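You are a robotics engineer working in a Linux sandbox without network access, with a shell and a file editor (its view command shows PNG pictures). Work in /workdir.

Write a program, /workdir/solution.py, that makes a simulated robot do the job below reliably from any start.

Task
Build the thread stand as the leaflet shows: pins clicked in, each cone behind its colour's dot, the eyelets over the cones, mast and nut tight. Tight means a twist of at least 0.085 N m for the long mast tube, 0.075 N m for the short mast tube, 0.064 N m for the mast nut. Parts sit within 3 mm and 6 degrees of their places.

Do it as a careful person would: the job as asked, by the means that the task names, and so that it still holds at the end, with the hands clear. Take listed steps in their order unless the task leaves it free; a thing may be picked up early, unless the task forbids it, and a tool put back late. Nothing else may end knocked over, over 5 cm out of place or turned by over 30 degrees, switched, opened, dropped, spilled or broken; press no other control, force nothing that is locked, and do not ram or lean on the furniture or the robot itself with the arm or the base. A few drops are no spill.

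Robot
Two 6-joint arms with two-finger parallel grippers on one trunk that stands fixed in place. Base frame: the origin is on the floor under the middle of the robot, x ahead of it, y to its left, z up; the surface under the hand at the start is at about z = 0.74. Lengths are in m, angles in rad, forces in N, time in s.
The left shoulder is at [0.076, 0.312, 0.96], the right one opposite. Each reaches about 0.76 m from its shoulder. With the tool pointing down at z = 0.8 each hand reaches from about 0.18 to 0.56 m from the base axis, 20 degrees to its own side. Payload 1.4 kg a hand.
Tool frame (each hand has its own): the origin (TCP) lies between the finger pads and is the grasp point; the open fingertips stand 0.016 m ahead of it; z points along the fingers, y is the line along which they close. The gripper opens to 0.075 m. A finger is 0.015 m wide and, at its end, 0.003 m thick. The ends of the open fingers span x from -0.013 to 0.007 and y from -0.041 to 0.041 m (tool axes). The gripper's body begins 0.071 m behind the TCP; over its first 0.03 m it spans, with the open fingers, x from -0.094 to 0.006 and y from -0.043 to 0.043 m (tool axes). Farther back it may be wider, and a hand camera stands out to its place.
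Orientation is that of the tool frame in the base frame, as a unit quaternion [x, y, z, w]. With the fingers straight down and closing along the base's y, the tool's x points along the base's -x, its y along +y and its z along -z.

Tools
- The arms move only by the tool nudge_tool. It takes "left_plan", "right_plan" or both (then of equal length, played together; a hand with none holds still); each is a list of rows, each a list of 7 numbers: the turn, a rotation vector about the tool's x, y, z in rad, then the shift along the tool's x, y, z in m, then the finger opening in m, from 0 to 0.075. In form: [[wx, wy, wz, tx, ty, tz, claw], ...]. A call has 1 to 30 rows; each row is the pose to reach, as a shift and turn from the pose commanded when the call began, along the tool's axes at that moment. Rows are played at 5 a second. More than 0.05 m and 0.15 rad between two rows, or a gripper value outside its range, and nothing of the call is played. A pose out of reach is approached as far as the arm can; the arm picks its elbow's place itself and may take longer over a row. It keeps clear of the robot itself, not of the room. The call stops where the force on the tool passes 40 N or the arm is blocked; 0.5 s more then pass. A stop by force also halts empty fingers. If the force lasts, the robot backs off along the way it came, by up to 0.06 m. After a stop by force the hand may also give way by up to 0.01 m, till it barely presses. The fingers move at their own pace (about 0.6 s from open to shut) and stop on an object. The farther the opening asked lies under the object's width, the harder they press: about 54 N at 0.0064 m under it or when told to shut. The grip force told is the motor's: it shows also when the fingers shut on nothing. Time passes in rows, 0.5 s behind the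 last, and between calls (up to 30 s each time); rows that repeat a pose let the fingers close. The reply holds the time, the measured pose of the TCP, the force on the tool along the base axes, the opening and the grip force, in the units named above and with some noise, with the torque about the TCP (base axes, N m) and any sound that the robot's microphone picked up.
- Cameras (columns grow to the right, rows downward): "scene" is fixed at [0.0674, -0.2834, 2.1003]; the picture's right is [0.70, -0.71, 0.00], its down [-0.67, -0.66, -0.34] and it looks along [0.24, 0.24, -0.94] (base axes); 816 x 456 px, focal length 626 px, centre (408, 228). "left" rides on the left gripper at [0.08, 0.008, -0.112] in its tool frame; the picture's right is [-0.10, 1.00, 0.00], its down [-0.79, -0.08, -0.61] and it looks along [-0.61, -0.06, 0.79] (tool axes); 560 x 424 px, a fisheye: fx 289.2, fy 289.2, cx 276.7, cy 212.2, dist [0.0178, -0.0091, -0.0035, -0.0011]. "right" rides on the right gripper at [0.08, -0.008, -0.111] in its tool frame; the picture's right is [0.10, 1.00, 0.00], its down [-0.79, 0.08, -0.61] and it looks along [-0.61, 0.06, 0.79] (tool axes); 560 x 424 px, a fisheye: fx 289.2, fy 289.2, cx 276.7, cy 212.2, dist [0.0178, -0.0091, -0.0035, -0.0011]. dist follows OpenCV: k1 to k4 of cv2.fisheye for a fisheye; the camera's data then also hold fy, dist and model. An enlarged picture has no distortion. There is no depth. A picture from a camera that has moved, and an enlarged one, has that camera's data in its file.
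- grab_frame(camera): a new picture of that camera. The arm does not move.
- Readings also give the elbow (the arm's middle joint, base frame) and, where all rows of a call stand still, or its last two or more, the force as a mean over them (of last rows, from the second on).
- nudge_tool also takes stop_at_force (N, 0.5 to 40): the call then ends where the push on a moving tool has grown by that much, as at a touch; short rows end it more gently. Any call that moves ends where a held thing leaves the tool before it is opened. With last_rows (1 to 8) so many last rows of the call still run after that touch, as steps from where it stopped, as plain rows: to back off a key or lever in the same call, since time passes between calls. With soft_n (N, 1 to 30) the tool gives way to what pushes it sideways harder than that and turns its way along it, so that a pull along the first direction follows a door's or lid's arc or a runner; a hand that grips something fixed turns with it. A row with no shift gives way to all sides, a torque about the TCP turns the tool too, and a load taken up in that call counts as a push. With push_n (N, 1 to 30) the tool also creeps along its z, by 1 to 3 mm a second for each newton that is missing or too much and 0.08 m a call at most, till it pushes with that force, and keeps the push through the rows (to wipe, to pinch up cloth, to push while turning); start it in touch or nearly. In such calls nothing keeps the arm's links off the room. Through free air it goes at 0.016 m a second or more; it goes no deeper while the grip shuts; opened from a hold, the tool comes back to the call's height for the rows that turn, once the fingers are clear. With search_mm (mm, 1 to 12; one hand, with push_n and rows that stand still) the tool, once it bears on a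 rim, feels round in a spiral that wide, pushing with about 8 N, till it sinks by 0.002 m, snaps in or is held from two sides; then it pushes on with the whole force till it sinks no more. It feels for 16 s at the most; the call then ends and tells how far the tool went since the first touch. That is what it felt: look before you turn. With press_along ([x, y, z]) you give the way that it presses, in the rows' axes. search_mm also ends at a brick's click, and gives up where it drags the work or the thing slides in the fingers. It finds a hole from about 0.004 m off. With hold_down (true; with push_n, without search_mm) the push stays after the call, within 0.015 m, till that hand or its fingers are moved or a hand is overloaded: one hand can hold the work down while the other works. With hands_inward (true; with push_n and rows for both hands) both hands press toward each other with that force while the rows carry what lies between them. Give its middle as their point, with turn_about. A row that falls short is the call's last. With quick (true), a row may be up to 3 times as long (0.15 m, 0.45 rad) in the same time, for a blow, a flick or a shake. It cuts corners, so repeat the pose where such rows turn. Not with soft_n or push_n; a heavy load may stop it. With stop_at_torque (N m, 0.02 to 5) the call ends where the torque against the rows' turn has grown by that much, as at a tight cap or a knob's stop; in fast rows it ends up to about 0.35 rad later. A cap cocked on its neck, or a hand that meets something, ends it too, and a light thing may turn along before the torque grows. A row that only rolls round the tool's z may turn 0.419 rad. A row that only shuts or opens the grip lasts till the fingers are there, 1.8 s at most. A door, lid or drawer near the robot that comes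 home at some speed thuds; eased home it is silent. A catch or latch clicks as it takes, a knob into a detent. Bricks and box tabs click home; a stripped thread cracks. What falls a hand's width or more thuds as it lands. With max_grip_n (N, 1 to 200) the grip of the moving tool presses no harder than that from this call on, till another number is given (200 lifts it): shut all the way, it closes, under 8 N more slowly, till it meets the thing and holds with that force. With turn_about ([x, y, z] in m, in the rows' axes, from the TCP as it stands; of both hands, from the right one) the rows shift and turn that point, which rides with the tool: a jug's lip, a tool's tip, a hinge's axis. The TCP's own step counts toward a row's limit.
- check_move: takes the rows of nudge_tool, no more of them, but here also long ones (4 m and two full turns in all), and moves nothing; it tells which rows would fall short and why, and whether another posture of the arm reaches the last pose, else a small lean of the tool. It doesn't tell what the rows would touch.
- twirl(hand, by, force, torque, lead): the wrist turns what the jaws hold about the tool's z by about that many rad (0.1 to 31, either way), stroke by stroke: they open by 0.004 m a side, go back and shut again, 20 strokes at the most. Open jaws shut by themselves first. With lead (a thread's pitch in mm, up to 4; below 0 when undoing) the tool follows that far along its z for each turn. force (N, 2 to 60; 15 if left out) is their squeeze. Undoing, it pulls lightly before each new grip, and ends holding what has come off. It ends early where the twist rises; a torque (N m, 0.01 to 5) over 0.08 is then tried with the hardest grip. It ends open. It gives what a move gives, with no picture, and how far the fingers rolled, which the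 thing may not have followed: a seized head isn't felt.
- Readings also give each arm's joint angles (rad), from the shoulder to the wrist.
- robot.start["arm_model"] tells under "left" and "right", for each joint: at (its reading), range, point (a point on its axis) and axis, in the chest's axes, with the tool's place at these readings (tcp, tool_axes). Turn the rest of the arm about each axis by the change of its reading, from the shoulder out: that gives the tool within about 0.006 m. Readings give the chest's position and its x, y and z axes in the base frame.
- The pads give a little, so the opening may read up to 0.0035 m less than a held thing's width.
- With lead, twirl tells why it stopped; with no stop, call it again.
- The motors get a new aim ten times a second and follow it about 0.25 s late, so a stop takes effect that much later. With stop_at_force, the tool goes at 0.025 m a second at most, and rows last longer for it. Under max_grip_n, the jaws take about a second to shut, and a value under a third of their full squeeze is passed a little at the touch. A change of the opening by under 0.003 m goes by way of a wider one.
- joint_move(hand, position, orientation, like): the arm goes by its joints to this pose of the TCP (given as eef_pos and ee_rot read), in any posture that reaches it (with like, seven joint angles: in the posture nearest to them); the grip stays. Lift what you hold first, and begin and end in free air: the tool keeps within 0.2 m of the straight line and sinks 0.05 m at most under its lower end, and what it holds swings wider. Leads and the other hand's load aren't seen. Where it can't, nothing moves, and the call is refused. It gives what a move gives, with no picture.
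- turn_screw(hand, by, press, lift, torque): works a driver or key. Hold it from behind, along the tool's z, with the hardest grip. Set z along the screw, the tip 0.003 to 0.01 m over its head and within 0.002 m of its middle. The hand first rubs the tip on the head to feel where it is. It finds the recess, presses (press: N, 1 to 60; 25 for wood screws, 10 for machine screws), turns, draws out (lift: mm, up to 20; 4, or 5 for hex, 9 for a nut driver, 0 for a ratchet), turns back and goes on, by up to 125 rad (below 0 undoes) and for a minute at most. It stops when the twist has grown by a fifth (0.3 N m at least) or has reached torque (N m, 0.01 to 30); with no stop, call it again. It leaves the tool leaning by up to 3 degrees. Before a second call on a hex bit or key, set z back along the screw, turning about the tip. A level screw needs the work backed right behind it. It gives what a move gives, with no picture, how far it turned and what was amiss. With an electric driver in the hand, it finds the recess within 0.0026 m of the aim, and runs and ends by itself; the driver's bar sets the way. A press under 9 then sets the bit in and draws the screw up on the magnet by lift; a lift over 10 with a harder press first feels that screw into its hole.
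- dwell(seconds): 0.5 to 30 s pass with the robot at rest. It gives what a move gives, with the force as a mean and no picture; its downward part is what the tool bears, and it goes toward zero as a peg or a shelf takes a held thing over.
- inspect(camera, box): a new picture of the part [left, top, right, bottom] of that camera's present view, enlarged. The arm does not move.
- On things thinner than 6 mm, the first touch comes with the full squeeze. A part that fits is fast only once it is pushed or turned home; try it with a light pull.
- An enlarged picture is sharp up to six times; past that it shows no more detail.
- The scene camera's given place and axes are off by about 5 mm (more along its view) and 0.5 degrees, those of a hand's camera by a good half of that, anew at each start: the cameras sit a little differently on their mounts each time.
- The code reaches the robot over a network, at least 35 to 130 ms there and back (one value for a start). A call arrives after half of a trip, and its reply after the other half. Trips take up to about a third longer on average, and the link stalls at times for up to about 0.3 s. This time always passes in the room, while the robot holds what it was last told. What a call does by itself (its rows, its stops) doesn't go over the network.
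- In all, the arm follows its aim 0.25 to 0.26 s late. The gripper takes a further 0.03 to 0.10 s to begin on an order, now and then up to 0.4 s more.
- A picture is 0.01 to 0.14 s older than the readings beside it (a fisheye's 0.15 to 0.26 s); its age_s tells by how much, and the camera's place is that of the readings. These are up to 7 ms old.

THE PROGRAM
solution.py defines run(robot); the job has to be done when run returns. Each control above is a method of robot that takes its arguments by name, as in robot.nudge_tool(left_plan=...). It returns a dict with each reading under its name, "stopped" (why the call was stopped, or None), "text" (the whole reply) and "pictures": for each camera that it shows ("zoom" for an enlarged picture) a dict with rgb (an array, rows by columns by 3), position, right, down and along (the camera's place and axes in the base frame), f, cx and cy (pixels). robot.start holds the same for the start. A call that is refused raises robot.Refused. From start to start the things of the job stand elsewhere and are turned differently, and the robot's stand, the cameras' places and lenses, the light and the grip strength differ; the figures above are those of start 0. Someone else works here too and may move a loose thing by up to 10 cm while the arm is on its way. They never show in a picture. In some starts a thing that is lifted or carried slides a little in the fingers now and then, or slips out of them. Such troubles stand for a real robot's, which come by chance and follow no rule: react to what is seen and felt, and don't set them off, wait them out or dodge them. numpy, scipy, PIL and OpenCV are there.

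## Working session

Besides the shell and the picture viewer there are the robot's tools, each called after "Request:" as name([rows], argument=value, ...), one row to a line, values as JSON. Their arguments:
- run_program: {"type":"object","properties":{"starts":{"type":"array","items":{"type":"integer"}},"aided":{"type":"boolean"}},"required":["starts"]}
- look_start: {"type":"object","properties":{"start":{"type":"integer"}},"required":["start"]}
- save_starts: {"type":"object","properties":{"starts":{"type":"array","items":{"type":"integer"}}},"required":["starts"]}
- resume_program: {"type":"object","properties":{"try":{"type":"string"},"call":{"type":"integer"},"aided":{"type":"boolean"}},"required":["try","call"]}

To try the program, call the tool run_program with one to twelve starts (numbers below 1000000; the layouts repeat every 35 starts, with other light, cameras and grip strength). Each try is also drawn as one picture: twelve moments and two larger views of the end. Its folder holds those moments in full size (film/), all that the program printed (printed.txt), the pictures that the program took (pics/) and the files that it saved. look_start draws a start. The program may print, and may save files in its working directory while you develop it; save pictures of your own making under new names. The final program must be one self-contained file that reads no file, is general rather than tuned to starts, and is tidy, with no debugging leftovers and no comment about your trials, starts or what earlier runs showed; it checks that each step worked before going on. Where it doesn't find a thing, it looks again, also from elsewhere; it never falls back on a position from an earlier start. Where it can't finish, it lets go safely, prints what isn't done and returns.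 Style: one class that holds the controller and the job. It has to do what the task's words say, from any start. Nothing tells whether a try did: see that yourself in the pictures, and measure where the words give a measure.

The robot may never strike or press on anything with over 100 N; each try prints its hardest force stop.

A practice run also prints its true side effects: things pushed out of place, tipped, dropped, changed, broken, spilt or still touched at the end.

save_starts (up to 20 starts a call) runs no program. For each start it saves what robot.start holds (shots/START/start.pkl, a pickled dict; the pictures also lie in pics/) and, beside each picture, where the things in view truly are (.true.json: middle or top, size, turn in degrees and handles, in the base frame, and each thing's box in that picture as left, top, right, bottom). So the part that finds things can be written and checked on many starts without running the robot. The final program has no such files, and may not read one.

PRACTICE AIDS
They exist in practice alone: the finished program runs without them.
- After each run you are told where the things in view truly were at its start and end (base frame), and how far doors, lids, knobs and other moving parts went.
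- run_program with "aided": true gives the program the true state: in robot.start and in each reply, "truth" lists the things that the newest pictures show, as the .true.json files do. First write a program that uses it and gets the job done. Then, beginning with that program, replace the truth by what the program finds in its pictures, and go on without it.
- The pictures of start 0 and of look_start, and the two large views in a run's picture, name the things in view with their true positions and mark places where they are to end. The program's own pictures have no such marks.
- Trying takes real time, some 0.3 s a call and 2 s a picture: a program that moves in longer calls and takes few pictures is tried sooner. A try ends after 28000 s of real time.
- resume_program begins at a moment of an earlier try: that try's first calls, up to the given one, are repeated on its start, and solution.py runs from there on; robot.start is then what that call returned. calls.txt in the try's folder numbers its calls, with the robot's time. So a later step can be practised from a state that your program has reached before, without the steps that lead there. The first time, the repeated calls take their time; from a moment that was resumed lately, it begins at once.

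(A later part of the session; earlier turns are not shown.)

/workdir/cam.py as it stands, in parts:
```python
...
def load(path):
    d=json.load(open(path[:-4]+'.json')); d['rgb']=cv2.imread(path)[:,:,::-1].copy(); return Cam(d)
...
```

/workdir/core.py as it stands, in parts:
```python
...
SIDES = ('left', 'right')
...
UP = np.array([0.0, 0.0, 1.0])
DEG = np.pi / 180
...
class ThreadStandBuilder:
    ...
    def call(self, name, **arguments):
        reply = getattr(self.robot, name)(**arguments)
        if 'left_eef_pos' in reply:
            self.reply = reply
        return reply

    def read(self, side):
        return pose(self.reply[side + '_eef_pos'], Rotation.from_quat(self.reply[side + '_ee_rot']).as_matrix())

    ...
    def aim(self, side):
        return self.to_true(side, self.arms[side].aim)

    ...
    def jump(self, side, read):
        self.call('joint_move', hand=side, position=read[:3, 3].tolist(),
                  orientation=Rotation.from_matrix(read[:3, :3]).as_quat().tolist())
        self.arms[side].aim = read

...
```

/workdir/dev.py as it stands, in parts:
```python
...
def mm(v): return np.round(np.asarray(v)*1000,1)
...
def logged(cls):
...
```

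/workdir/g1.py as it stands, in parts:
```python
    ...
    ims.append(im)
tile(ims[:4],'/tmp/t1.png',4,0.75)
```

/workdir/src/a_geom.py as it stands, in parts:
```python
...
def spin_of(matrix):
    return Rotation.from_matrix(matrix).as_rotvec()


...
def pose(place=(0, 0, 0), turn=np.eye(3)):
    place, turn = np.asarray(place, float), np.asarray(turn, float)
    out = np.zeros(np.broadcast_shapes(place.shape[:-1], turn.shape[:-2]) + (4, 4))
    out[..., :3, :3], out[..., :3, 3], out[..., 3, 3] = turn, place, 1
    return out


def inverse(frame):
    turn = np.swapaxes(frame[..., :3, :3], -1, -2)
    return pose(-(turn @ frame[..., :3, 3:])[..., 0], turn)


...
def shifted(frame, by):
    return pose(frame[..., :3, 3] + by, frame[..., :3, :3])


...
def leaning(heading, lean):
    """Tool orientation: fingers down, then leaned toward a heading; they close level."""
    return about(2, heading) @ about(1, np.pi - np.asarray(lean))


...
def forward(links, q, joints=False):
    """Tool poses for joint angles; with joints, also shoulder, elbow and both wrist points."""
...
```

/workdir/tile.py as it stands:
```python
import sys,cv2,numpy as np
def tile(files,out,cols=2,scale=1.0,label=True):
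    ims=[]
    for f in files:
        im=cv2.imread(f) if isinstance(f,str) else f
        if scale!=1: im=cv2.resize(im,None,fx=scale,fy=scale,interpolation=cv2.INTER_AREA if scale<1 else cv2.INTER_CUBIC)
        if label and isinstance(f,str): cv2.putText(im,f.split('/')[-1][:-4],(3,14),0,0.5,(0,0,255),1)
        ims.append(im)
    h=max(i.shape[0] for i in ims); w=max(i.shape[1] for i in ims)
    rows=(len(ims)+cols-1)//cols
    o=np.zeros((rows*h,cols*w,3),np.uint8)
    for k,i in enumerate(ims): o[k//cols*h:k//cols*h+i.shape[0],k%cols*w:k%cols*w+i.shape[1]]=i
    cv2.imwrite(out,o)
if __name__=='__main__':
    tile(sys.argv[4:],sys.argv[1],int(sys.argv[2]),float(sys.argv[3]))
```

Request:
run_program(starts=[0,4], aided=true)

```text
start 0: the program ran to its end; ended at 102 s after 98 calls; force stops 0; side effects: none; picture: runs/011_start0/film.png
truly, at the start (base frame, m): cone holder middle [0.46, 0.198, 0.768], turned -91.0 degrees; cone holder middle [0.464, 0.285, 0.757], turned -86.0 degrees; cone holder middle [0.606, -0.004, 0.768], turned -175.0 degrees; cone holder middle [0.298, -0.061, 0.763], turned -134.0 degrees; overlock cone middle [0.465, -0.336, 0.801], turned -63.0 degrees; overlock cone middle [0.365, -0.26, 0.801], turned -90.0 degrees; overlock cone middle [0.372, -0.337, 0.801], turned -99.0 degrees; overlock cone middle [0.45, -0.26, 0.801], turned -90.0 degrees; thread guide arm middle [0.387, -0.08, 0.766], turned -90.0 degrees; spool pin middle [0.51, 0.1, 0.801], turned -90.0 degrees; spool pin middle [0.51, 0.148, 0.801], turned -90.0 degrees; spool pin middle [0.56, 0.124, 0.801], turned -90.0 degrees; spool pin middle [0.56, 0.172, 0.801], turned -90.0 degrees; long mast tube middle [0.55, -0.26, 0.814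], turned -90.0 degrees; short mast tube middle [0.55, -0.33, 0.803], turned -90.0 degrees; mast nut middle [0.58, 0.2, 0.758], turned -90.0 degrees
truly, at the end (base frame, m): cone holder middle [0.46, 0.198, 0.768], turned -91.0 degrees; cone holder middle [0.464, 0.285, 0.757], turned -86.0 degrees; cone holder middle [0.606, -0.004, 0.768], turned -175.0 degrees; cone holder middle [0.298, -0.061, 0.763], turned -134.0 degrees; overlock cone middle [0.465, -0.336, 0.801], turned -63.0 degrees; overlock cone middle [0.365, -0.26, 0.801], turned -90.0 degrees; overlock cone middle [0.372, -0.337, 0.801], turned -99.0 degrees; overlock cone middle [0.45, -0.26, 0.801], turned -90.0 degrees; thread guide arm middle [0.387, -0.08, 0.766], turned -90.0 degrees; spool pin middle [0.51, 0.1, 0.801], turned -90.0 degrees; spool pin middle [0.51, 0.148, 0.801], turned -90.0 degrees; spool pin middle [0.56, 0.124, 0.801], turned -90.0 degrees; spool pin middle [0.56, 0.172, 0.801], turned -90.0 degrees; long mast tube middle [0.55, -0.26, 0.814], turned -90.0 degrees; short mast tube middle [0.55, -0.33, 0.803], turned -90.0 degrees; mast nut middle [0.58, 0.2, 0.758], turned -90.0 degrees
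t: 102.0
left_eef_pos: [0.3641, 0.1192, 0.9547]
left_ee_rot: [0.401, 0.863, -0.119, 0.283]
left_force: [1.4, 0.1, 0.1]
left_wrist_torque: [-0.02, 0.0, -0.01]
left_finger_gap: 0.0749
left_finger_force: 0.0
left_joint angles: [0.482, -0.054, 0.0, 2.053, 0.548, 1.368, -0.325]
left_elbow: [0.0641, 0.294, 1.2264]
right_eef_pos: [0.362, -0.1171, 0.9551]
right_ee_rot: [-0.407, 0.859, 0.135, 0.28]
right_force: [0.3, 0.6, -0.9]
right_wrist_torque: [-0.01, 0.05, 0.01]
right_finger_gap: 0.0753
right_finger_force: 0.1
right_joint angles: [0.471, -0.054, 0.0, 2.051, 0.555, 1.328, -0.339]
right_elbow: [0.0654, -0.2958, 1.2239]
left joints allow a turn about the tool's z of: [1.745, -2.443]
right joints allow a turn about the tool's z of: [2.443, -1.745]
chest position: [-0.0001, -0.0001, 0.9598]
chest axes: [[1.0, 0.0, 0.0], [0.0, 1.0, 0.0], [0.0, 0.0, 1.0]]
[0.3641, 0.1192, 0.9547] [0.401, 0.863, -0.119, 0.283]

start 4: the program ran to its end; ended at 93 s after 98 calls; force stops 0; side effects: none; picture: runs/011_start4/film.png
truly, at the start (base frame, m): cone holder middle [0.227, 0.22, 0.768], turned 98.0 degrees; cone holder middle [0.408, 0.268, 0.768], turned 13.0 degrees; cone holder middle [0.204, 0.017, 0.764], turned 175.0 degrees; cone holder middle [0.301, 0.289, 0.768], turned 20.0 degrees; overlock cone middle [0.35, -0.295, 0.801], turned -90.0 degrees; overlock cone middle [0.265, -0.21, 0.801], turned -90.0 degrees; overlock cone middle [0.265, -0.295, 0.801], turned -90.0 degrees; overlock cone middle [0.35, -0.21, 0.801], turned -90.0 degrees; thread guide arm middle [0.287, -0.03, 0.766], turned -90.0 degrees; spool pin middle [0.41, 0.15, 0.801], turned -90.0 degrees; spool pin middle [0.41, 0.198, 0.801], turned -90.0 degrees; spool pin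 middle [0.46, 0.174, 0.801], turned -90.0 degrees; spool pin middle [0.46, 0.222, 0.801], turned -90.0 degrees; long mast tube middle [0.45, -0.21, 0.814], turned -90.0 degrees; short mast tube middle [0.45, -0.28, 0.803], turned -90.0 degrees; mast nut middle [0.467, 0.262, 0.758], turned -172.0 degrees
truly, at the end (base frame, m): cone holder middle [0.227, 0.22, 0.768], turned 98.0 degrees; cone holder middle [0.408, 0.268, 0.768], turned 13.0 degrees; cone holder middle [0.204, 0.017, 0.764], turned 175.0 degrees; cone holder middle [0.301, 0.289, 0.768], turned 20.0 degrees; overlock cone middle [0.35, -0.295, 0.801], turned -90.0 degrees; overlock cone middle [0.265, -0.21, 0.801], turned -90.0 degrees; overlock cone middle [0.265, -0.295, 0.801], turned -90.0 degrees; overlock cone middle [0.35, -0.21, 0.801], turned -90.0 degrees; thread guide arm middle [0.287, -0.03, 0.766], turned -90.0 degrees; spool pin middle [0.41, 0.15, 0.801], turned -90.0 degrees; spool pin middle [0.41, 0.198, 0.801], turned -90.0 degrees; spool pin middle [0.46, 0.174, 0.801], turned -90.0 degrees; spool pin middle [0.46, 0.222, 0.801], turned -90.0 degrees; long mast tube middle [0.45, -0.21, 0.814], turned -90.0 degrees; short mast tube middle [0.45, -0.28, 0.803], turned -90.0 degrees; mast nut middle [0.467, 0.262, 0.758], turned -172.0 degrees
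t: 92.7
left_eef_pos: [0.3632, 0.1205, 0.9549]
left_ee_rot: [0.402, 0.864, -0.118, 0.279]
left_force: [0.1, 0.7, -0.3]
left_wrist_torque: [0.01, 0.02, 0.02]
left_finger_gap: 0.075
left_finger_force: 0.0
left_joint angles: [0.48, -0.054, 0.0, 2.047, 0.56, 1.368, -0.328]
left_elbow: [0.0657, 0.2991, 1.2237]
right_eef_pos: [0.3622, -0.1166, 0.9561]
right_ee_rot: [-0.404, 0.86, 0.136, 0.28]
right_force: [-1.2, -0.2, -1.3]
right_wrist_torque: [0.03, 0.01, -0.01]
right_finger_gap: 0.0749
right_finger_force: 0.0
right_joint angles: [0.471, -0.054, 0.0, 2.049, 0.555, 1.326, -0.333]
right_elbow: [0.0648, -0.2954, 1.2251]
left joints allow a turn about the tool's z of: [1.745, -2.443]
right joints allow a turn about the tool's z of: [2.443, -1.745]
chest position: [0.0001, 0.0002, 0.9601]
chest axes: [[1.0, 0.0, 0.0], [0.0, 1.0, 0.0], [0.0, 0.0, 1.0]]
[0.3632, 0.1205, 0.9549] [0.402, 0.864, -0.118, 0.279]
```

```bash
cd /workdir; cat > h1.py <<'E'
from an import *
import matplotlib; matplotlib.use('Agg'); import matplotlib.pyplot as plt
fig,ax=plt.subplots(4,6,figsize=(18,10))
for r,run in enumerate(['011_start0','011_start4']):
    o=pickle.load(open(f'runs/{run}/out.pkl','rb'))
    for h,half in enumerate((o[:47],o[47:])):
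        for s in SIDES:
            c=np.array([d[s][0] for d in half]); m=np.array([d[s][1] for d in half])
            for j in range(6):
                a=ax[2*r+h,j]
                if s=='left': a.plot((c[:,j]-c[0,j])*1000,'k',lw=0.7)
                a.plot((m[:,j]-c[0,j])*1000,'.-',ms=3,lw=0.6)
plt.tight_layout(); plt.savefig('/tmp/t1.png',dpi=85)
E
python h1.py
```

```text
Traceback (most recent call last):
  File "/workdir/h1.py", line 2, in <module>
    import matplotlib; matplotlib.use('Agg'); import matplotlib.pyplot as plt
    ^^^^^^^^^^^^^^^^^
ModuleNotFoundError: No module named 'matplotlib'
```

```bash
cd /workdir; cat >> an.py <<'E'
def plot(series,w=280,h=200,title=''):
    im=np.full((h,w,3),255,np.uint8); lo=min(np.min(s) for s in series); hi=max(np.max(s) for s in series)+1e-9
    Y=lambda v:h-8-(np.asarray(v)-lo)/(hi-lo)*(h-24)
    cv2.line(im,(0,int(Y(0))),(w,int(Y(0))),(200,200,200),1)
    for s,c in zip(series,[(0,0,0),(0,0,255),(255,0,0),(0,160,0),(200,0,200),(0,160,200)]):
        P=np.c_[np.linspace(4,w-4,len(s)),Y(s)]; cv2.polylines(im,[np.rint(P*16).astype(np.int32)],False,c,1,cv2.LINE_AA,4)
    cv2.putText(im,'%s %.3g..%.3g'%(title,lo,hi),(3,12),0,0.4,(0,0,0),1); return im
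E
cat > h1.py <<'E'
from an import *
ims=[]
for r,run in enumerate(['011_start0','011_start4']):
    o=pickle.load(open(f'runs/{run}/out.pkl','rb'))
    for h,half in enumerate((o[:47],o[47:])):
        c={s:np.array([d[s][0] for d in half]) for s in SIDES}; m={s:np.array([d[s][1] for d in half]) for s in SIDES}
        for j in range(6): ims.append(plot([(c['left'][:27,j]-c['left'][0,j])*1000]+[(m[s][:27,j]-c[s][0,j])*1000 for s in SIDES],title='J%d'%(j+1)))
tile(ims,'/tmp/t1.png',6,1)
E
python h1.py
```

```text
(no output)
```

View /tmp/t1.png

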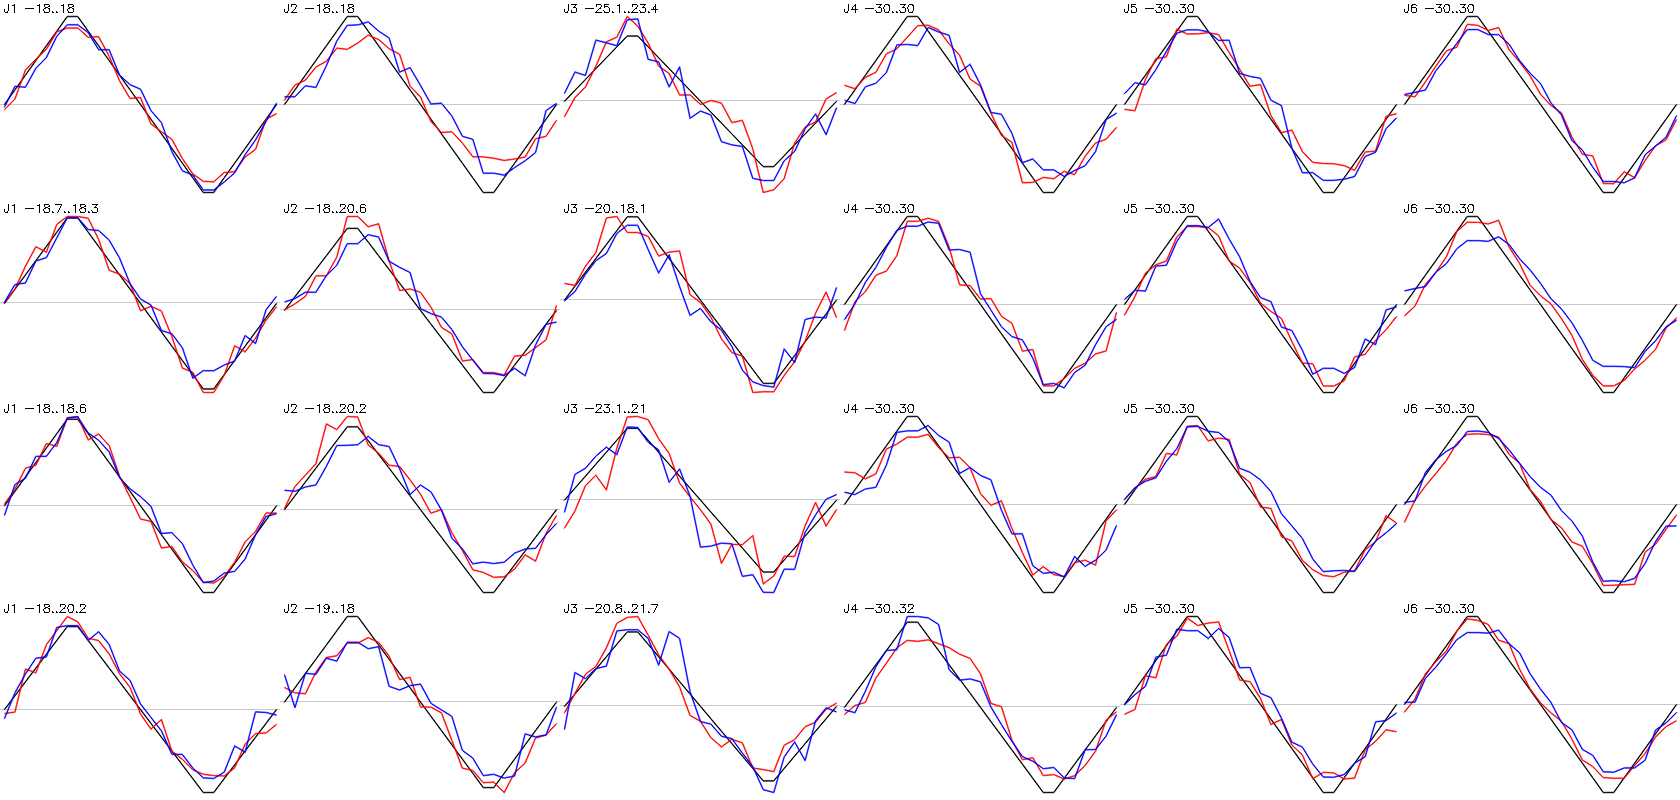

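```bash
cd /workdir; cat > h2.py <<'E'
from an import *
st=pickle.load(open('shots/0/start.pkl','rb')); b=ThreadStandBuilder(Record(start=st))
o=pickle.load(open(f'runs/011_start0/out.pkl','rb'))
s='left'; L=b.arms[s].links
for d in o[:47]:
    C,M=forward(L,d[s][0]),forward(L,d[s][1]); print(np.round((M[:3,3]-C[:3,3])*1000,1),np.round(spin_of(M[:3,:3]@C[:3,:3].T)*1000),np.round((d[s][1]-d[s][0])*1000),d[s][3])
E
python h2.py
cat > solution.py <<'E'
import sys; sys.path.insert(0,'/workdir')
from exp import *
def run(robot):
    b=logged(ThreadStandBuilder)(robot); out=[]
    s='right'; a=b.arms[s]
    T=pose([0.50,-0.15,1.0],leaning(20*DEG,45*DEG)); b.jump(s,T)
    def go(tag,Gs,**k):
        d=inverse(a.aim)@np.array(Gs); a.aim=Gs[-1]
        r=b.call('nudge_tool',right_plan=np.c_[spin_of(d[:,:3,:3]),d[:,:3,3],[0.075]*len(d)].tolist(),**k)
        M=b.read(s); print(tag,'%.1f'%r['t'],'cmd',mm(a.aim[:3,3]-T[:3,3]),'err',mm(M[:3,3]-a.aim[:3,3]),mm(spin_of(M[:3,:3]@a.aim[:3,:3].T)),file=f)
    f=open('out.txt','w')
    for k in range(3): go('still',[T])
    for k in range(1,11): go('0.1y',[shifted(T,[0,0.0001*k,0])])
    for k in range(1,11): go('0.3x',[shifted(T,[0.0003*k,0.001,0])])
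    for k in range(1,9): go('1z',[shifted(T,[0.003,0.001,-0.001*k])])
    for k in range(4):
        go('up',[shifted(T,[0,0,0.01])]*2)
        go('slow',[shifted(T,[0,0,0.01-0.0005*j]) for j in range(1,21)])
        go('stay',[a.aim]*6)
    for k in range(4):
        go('up',[shifted(T,[0,0,0.01])]*2)
        go('fast',[T])
        go('stay',[a.aim]*6)
    for k in range(3):
        go('up',[shifted(T,[0,0,0.01])]*2)
        go('push',[a.aim]*3,push_n=3,press_along=(T[:3,:3].T@-UP).tolist()); a.aim=b.read(s)
        go('stay',[a.aim]*2)
        b.jump(s,T)
    f.close()
E
```

```text
[-0.2  0.   0.3] [ 4.  2. -2.] [-1.  1. -4.  7. -2.  3.] [-1.1, 0.6, -0.5]
[0.5 0.1 0.3] [ 2. -1.  5.] [-2.  1. -2.  0. -7. -2.] [-2.1, 0.1, -0.6]
[0.8 0.4 1.4] [-2. -3.  4.] [ 1. -1. -2. -1. -1. -2.] [-0.2, -0.3, 1.2]
[ 0.5 -0.2  0.9] [-3. -4.  1.] [ 0. -1.  1. -4.  1. -2.] [-2.7, 0.6, -0.3]
[-0.5  0.4  0.1] [ 1. -2.  3.] [-1. -3.  4. -3. -4. -2.] [-2.5, -0.4, -1.0]
[ 0.3 -0.5  1.4] [-6. -5.  3.] [-0. -3.  3. -6.  1. -5.] [-0.8, -0.6, 0.9]
[-0.1 -0.2  1.8] [-0. -9.  4.] [-2. -7.  5. -7. -6. -3.] [-0.1, -0.2, 1.3]
[-0.2 -0.2  1.7] [ 0. -6.  4.] [-2. -5.  3. -3. -6. -3.] [1.0, -0.4, 0.9]
[-0.8 -0.2 -0.3] [ 1.  2. -1.] [-1. -1.  1.  2. -1.  0.] [1.0, -0.2, -0.4]
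[-0.3  0.6 -0.4] [ 3.  3. -5.] [ 2.  1. -2.  5.  4.  6.] [-2.4, 0.2, -0.5]
[-0.7  0.4 -1.4] [ 3.  6. -4.] [ 1.  2. -1.  6.  3.  4.] [1.5, -0.2, 1.2]
[-0.4 -0.6 -1.2] [ 4.  6. -6.] [-1.  4. -4.  7.  2.  5.] [1.0, 0.3, 0.3]
[-0.6 -0.6 -0.4] [ 4.  2. -6.] [-2.  1. -1.  4.  1.  5.] [2.1, -0.5, -0.2]
[-1.   0.  -1.3] [ 1.  7. -6.] [ 1.  2. -1.  6.  7.  3.] [2.2, -0.3, 0.9]
[-1.3 -0.1 -1.4] [ 4.  4. -5.] [-1. -0.  3.  2.  1.  5.] [2.1, 0.4, 0.6]
[-1.   0.8 -2.3] [ 7.  3. -4.] [ 0.  0.  6. -1.  0.  7.] [1.3, 0.2, 0.8]
[-1.   0.3 -3.1] [ 2.  8. -5.] [2. 3. 3. 2. 6. 4.] [-0.1, 0.5, -0.7]
[-0.2 -0.  -3.5] [ 1.  4. -4.] [ 1.  4.  7. -7.  4.  3.] [1.2, -0.7, -0.1]
[-0.  -0.2 -2.5] [ 4.  3. -8.] [ 1.  4.  2. -2.  5.  7.] [2.3, 0.2, 0.1]
[ 0.8 -0.7 -1.2] [-1.  6. -7.] [ 2.  7. -7.  5. 10.  3.] [1.1, -1.3, 0.0]
[ 0.7 -0.7 -1.3] [-1.  6. -7.] [ 2.  7. -6.  5. 10.  3.] [2.0, -0.3, 0.9]
[ 1.1 -0.5  0.6] [-1. -0. -3.] [ 1.  4. -6.  2.  4.  2.] [0.5, -0.3, 0.6]
[ 0.4 -0.8  0.1] [-3. -2.  3.] [-2.  1.  0. -4. -2. -5.] [1.1, -0.1, 0.7]
[-0.3 -0.8  0.5] [-3. -2.  2.] [-2. -2.  2. -3. -1. -4.] [-2.1, 1.4, -0.5]
[ 0.2 -0.8  0.8] [-1. -4.  4.] [-3. -1.  0. -3. -6. -4.] [0.8, 0.8, -0.3]
[ 0.1 -0.6  1.2] [-8. -4.  4.] [-0. -4.  4. -7.  1. -7.] [-1.7, 0.6, -0.6]
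[ 0.6 -0.8  1.7] [-4. -8.  4.] [-2. -3.  2. -8. -3. -5.] [-1.0, -0.1, 0.5]
[ 0.3 -1.6  0.7] [-8. -5.  3.] [-2. -2.  4. -9. -0. -8.] [-0.6, -0.4, 1.4]
[-1.2 -0.8 -0.5] [3. 3. 2.] [-4. -1.  0.  5. -5. -2.] [-0.2, -0.1, 0.1]
[ 0.3  0.7 -2.2] [2. 2. 3.] [ 1.  3.  4. -4. -3. -1.] [-0.6, 1.0, -1.5]
[ 0.7 -1.5  1.5] [-3. -4. -1.] [-3.  0. -3. -2. -1. -2.] [0.1, 0.2, 0.1]
[-0.6 -0.5 -2. ] [3. 7. 1.] [-2.  5. -2.  5. -3. -1.] [-0.7, -0.3, -0.9]
[-0.5  0.3 -1.8] [4. 2. 4.] [-2.  1.  5. -3. -7. -2.] [3.0, -0.6, 0.8]
[ 0.2 -0.9 -0.2] [-4.  2. -0.] [-0.  2. -2. -0.  3. -3.] [-1.1, 1.0, -1.2]
[-1.4  0.5 -0.9] [2. 7. 7.] [-2. -1.  0.  8. -6. -6.] [-1.6, 1.3, -0.4]
[-1.  -0.6  0.3] [ 1.  1. -5.] [-2. -2.  1.  3.  2.  3.] [0.6, -0.4, 1.7]
[ 0.2  0.3 -0.4] [ 0. -1. -6.] [ 2.  0.  1. -2.  6.  6.] [-1.4, 0.5, -0.2]
[-0.3  1.  -2.3] [6. 4. 0.] [ 0.  3.  2.  1. -3.  4.] [1.2, -1.1, -0.3]
[0.  0.1 0.1] [1. 0. 3.] [-1.  0. -1.  1. -4. -2.] [-0.2, -0.6, 0.8]
[-0.2 -0.  -2.6] [-1.  3.  2.] [-0.  3.  5. -5. -1. -3.] [1.1, 1.2, -0.4]
[ 0.6  0.6 -0. ] [ 3. -7. -3.] [ 1. -2.  5. -9. -1.  6.] [-0.6, -0.3, -0.7]
[ 1.9  0.3 -0.3] [-9. -2.  4.] [ 4.  4. -1. -8.  5. -6.] [0.9, 1.1, -0.1]
[-0.3  0.2 -0.4] [3. 5. 4.] [-1.  2. -5.  8. -5. -2.] [-1.6, 1.2, -1.0]
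[-1.1  0.3 -2.4] [5. 5. 4.] [-2.  1.  4.  1. -7. -1.] [0.0, 0.7, -1.0]
[-0.1 -0.7 -1.3] [ 2.  4. -3.] [-1.  4. -2.  2.  1.  1.] [1.4, -1.0, 0.9]
[0.7 0.6 1.2] [-0. -7. -2.] [ 2. -3.  3. -6.  1.  4.] [-0.5, 0.1, 0.0]
[0.9 0.  0.5] [-4. -3.  2.] [ 1.  0.  1. -5.  1. -3.] [0.1, -0.2, -0.1]
```

Request:
run_program(starts=[0], aided=true)

```text
start 0: the program ran to its end; ended at 85 s after 68 calls; force stops 0; side effects: none; picture: runs/012_start0/film.png
truly, at the start (base frame, m): cone holder middle [0.46, 0.198, 0.768], turned -91.0 degrees; cone holder middle [0.464, 0.285, 0.757], turned -86.0 degrees; cone holder middle [0.606, -0.004, 0.768], turned -175.0 degrees; cone holder middle [0.298, -0.061, 0.763], turned -134.0 degrees; overlock cone middle [0.465, -0.336, 0.801], turned -63.0 degrees; overlock cone middle [0.365, -0.26, 0.801], turned -90.0 degrees; overlock cone middle [0.372, -0.337, 0.801], turned -99.0 degrees; overlock cone middle [0.45, -0.26, 0.801], turned -90.0 degrees; thread guide arm middle [0.387, -0.08, 0.766], turned -90.0 degrees; spool pin middle [0.51, 0.1, 0.801], turned -90.0 degrees; spool pin middle [0.51, 0.148, 0.801], turned -90.0 degrees; spool pin middle [0.56, 0.124, 0.801], turned -90.0 degrees; spool pin middle [0.56, 0.172, 0.801], turned -90.0 degrees; long mast tube middle [0.55, -0.26, 0.814], turned -90.0 degrees; short mast tube middle [0.55, -0.33, 0.803], turned -90.0 degrees; mast nut middle [0.58, 0.2, 0.758], turned -90.0 degrees
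truly, at the end (base frame, m): cone holder middle [0.46, 0.198, 0.768], turned -91.0 degrees; cone holder middle [0.464, 0.285, 0.757], turned -86.0 degrees; cone holder middle [0.606, -0.004, 0.768], turned -175.0 degrees; cone holder middle [0.298, -0.061, 0.763], turned -134.0 degrees; overlock cone middle [0.465, -0.336, 0.801], turned -63.0 degrees; overlock cone middle [0.365, -0.26, 0.801], turned -90.0 degrees; overlock cone middle [0.372, -0.337, 0.801], turned -99.0 degrees; overlock cone middle [0.45, -0.26, 0.801], turned -90.0 degrees; thread guide arm middle [0.387, -0.08, 0.766], turned -90.0 degrees; spool pin middle [0.51, 0.1, 0.801], turned -90.0 degrees; spool pin middle [0.51, 0.148, 0.801], turned -90.0 degrees; spool pin middle [0.56, 0.124, 0.801], turned -90.0 degrees; spool pin middle [0.56, 0.172, 0.801], turned -90.0 degrees; long mast tube middle [0.55, -0.26, 0.814], turned -90.0 degrees; short mast tube middle [0.55, -0.33, 0.803], turned -90.0 degrees; mast nut middle [0.58, 0.2, 0.758], turned -90.0 degrees
```

```bash
cd /workdir; cat runs/012_start0/out.txt
```

```text
still 2.0 cmd [0. 0. 0.] err [-0.4  0.  -1.2] [-0.2  7.  -5.1]
still 2.8 cmd [0. 0. 0.] err [-0.4  0.  -1.2] [-0.2  7.  -5.1]
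still 3.7 cmd [0. 0. 0.] err [-0.5  0.  -1.2] [-0.2  7.  -5.1]
0.1y 4.5 cmd [0.  0.1 0. ] err [-0.5 -0.1 -1.2] [-0.2  7.  -5.1]
0.1y 5.3 cmd [0.  0.2 0. ] err [-0.5 -0.2 -1.2] [-0.2  7.  -5.1]
0.1y 6.1 cmd [0.  0.3 0. ] err [-0.5 -0.3 -1.2] [-0.2  7.  -5.1]
0.1y 7.0 cmd [0.  0.4 0. ] err [-0.5 -0.4 -1.2] [-0.2  7.  -5.1]
0.1y 7.8 cmd [0.  0.5 0. ] err [-0.6 -0.5 -1.2] [-0.2  7.  -5.1]
0.1y 8.7 cmd [0.  0.6 0. ] err [-0.6 -0.6 -1.2] [-0.2  7.  -5.1]
0.1y 9.5 cmd [0.  0.7 0. ] err [-0.6 -0.7 -1.2] [-0.2  7.  -5.1]
0.1y 10.4 cmd [0.  0.8 0. ] err [-0.6 -0.8 -1.2] [-0.2  7.  -5.1]
0.1y 11.2 cmd [0.  0.9 0. ] err [-0.6 -0.9 -1.2] [-0.2  7.  -5.1]
0.1y 12.1 cmd [0. 1. 0.] err [-0.6 -1.  -1.2] [-0.2  7.  -5.1]
0.3x 12.9 cmd [0.3 1.  0. ] err [-1.3 -0.5 -1.5] [-0.8  6.1 -2.9]
0.3x 13.8 cmd [0.6 1.  0. ] err [-1.6  0.1 -1.3] [ 0.2  6.3 -0.4]
0.3x 14.6 cmd [0.9 1.  0. ] err [-1.7 -0.7 -1.4] [-1.3  8.7 -3.1]
0.3x 15.4 cmd [1.2 1.  0. ] err [-1.3 -0.6 -0.8] [ 1.   6.5 -2.2]
0.3x 16.3 cmd [1.5 1.  0. ] err [-1.5 -0.7 -0.7] [ 1.   6.5 -2.2]
0.3x 17.1 cmd [1.8 1.  0. ] err [-0.6 -0.5  0.1] [ 2.4  3.  -4.3]
0.3x 17.9 cmd [2.1 1.  0. ] err [-0.8 -0.5  0.3] [ 2.4  3.  -4.3]
0.3x 18.8 cmd [2.4 1.  0. ] err [-1.1 -0.5  0.3] [ 2.4  3.  -4.3]
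0.3x 19.6 cmd [2.7 1.  0. ] err [-1.3 -0.5  0.4] [ 2.4  3.  -4.3]
0.3x 20.4 cmd [3. 1. 0.] err [-1.  -1.   0.3] [ 2.4  3.  -4.3]
1z 21.2 cmd [ 3.  1. -1.] err [-1.1 -0.7  0.9] [ 2.4  3.  -4.3]
1z 22.1 cmd [ 3.  1. -2.] err [-1.1 -0.4  1.6] [ 1.8  2.1 -2.1]
1z 22.9 cmd [ 3.  1. -3.] err [-1.6 -0.4  1.4] [ 1.3  4.6 -2.3]
1z 23.7 cmd [ 3.  1. -4.] err [-1.9 -0.2  1.4] [ 1.3  4.6 -2.3]
1z 24.6 cmd [ 3.  1. -5.] err [-2.2  0.1  0.5] [ 0.6  4.5 -0.5]
1z 25.4 cmd [ 3.  1. -6.] err [-1.9 -0.3  0.4] [ 1.3  4.6 -2.3]
1z 26.2 cmd [ 3.  1. -7.] err [-1.5 -0.8  1. ] [ 1.3  4.6 -2.3]
1z 27.1 cmd [ 3.  1. -8.] err [-1.1 -0.1  0.6] [ 1.3  4.6 -2.3]
up 28.1 cmd [ 0.  0. 10.] err [ 0.7 -0.1 -2.5] [ 1.8  2.1 -2.1]
slow 32.8 cmd [0. 0. 0.] err [-2.1 -0.6 -1.2] [-1.3  8.7 -3.1]
stay 34.6 cmd [0. 0. 0.] err [-2.2 -0.6 -1.2] [-1.3  8.7 -3.1]
up 35.6 cmd [ 0.  0. 10.] err [-0.4 -0.4 -1.9] [ 2.1  0.2 -2.3]
slow 40.2 cmd [0. 0. 0.] err [-1.1  0.3  1.5] [ 0.6  4.5 -0.5]
stay 42.1 cmd [0. 0. 0.] err [-0.8  0.3  0.6] [ 0.6  4.5 -0.5]
up 43.1 cmd [ 0.  0. 10.] err [-0.2  0.7 -1.1] [ 1.3  0.1 -0.4]
slow 47.7 cmd [0. 0. 0.] err [-1.4 -0.1  0.1] [ 0.2  6.3 -0.4]
stay 49.6 cmd [0. 0. 0.] err [-1.4 -0.1  0. ] [ 0.2  6.3 -0.4]
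up 50.7 cmd [ 0.  0. 10.] err [ 0.5 -0.5  0. ] [ 2.4 -1.6 -2.4]
slow 55.3 cmd [0. 0. 0.] err [-0.8 -0.3  0.9] [ 0.6  4.5 -0.5]
stay 57.2 cmd [0. 0. 0.] err [-0.8 -0.4  0.8] [ 0.6  4.5 -0.5]
up 58.3 cmd [ 0.  0. 10.] err [ 0.5 -0.5  0.5] [ 2.4 -1.6 -2.4]
fast 59.1 cmd [0. 0. 0.] err [-1.1 -0.9  0.7] [ 1.3  4.6 -2.3]
stay 60.9 cmd [0. 0. 0.] err [-0.9 -0.7  0.2] [ 0.6  4.5 -0.5]
up 62.0 cmd [ 0.  0. 10.] err [-0.4 -0.3 -1.2] [ 2.1  0.2 -2.3]
fast 62.8 cmd [0. 0. 0.] err [-1.7  0.1  0.5] [ 0.6  4.5 -0.5]
stay 64.6 cmd [0. 0. 0.] err [-1.8  0.1  0.4] [ 0.6  4.5 -0.5]
up 65.6 cmd [ 0.  0. 10.] err [-0.2  0.6 -0.2] [ 1.7 -1.7 -0.6]
fast 66.5 cmd [0. 0. 0.] err [-1.2 -0.4  1.3] [ 0.6  4.5 -0.5]
stay 68.3 cmd [0. 0. 0.] err [-1.3 -0.4  1.2] [ 0.6  4.5 -0.5]
up 69.3 cmd [ 0.  0. 10.] err [-0.6 -0.3 -1. ] [ 1.3  0.1 -0.4]
fast 70.2 cmd [0. 0. 0.] err [-1.4 -0.8  0.4] [ 1.3  4.6 -2.3]
stay 72.0 cmd [0. 0. 0.] err [-1.5 -0.9  0.1] [ 1.   6.5 -2.2]
up 73.0 cmd [ 0.  0. 10.] err [0.6 0.2 0.7] [ 2.9 -4.1 -2.2]
push 74.3 cmd [ 0.  0. 10.] err [-1.2 -0.3 -7.1] [ 0.6  4.5 -0.5]
stay 75.3 cmd [-1.2 -0.3  2.9] err [-0.1 -0.1 -0.2] [0. 0. 0.]
up 77.3 cmd [ 0.  0. 10.] err [0.5 0.7 0.3] [ 1.8 -2.5 -0.2]
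push 78.5 cmd [ 0.  0. 10.] err [-1.2  0.3 -7.2] [1.6 4.7 2.1]
stay 79.5 cmd [-1.2  0.3  2.8] err [ 0.   0.  -0.1] [0. 0. 0.]
up 81.4 cmd [ 0.  0. 10.] err [ 0.9 -0.5  0.4] [ 2.4 -1.6 -2.4]
push 82.6 cmd [ 0.  0. 10.] err [-0.3 -0.8 -6.7] [ 1.8  2.1 -2.1]
stay 83.6 cmd [-0.3 -0.8  3.3] err [ 0.   0.  -0.1] [0. 0. 0.]
```

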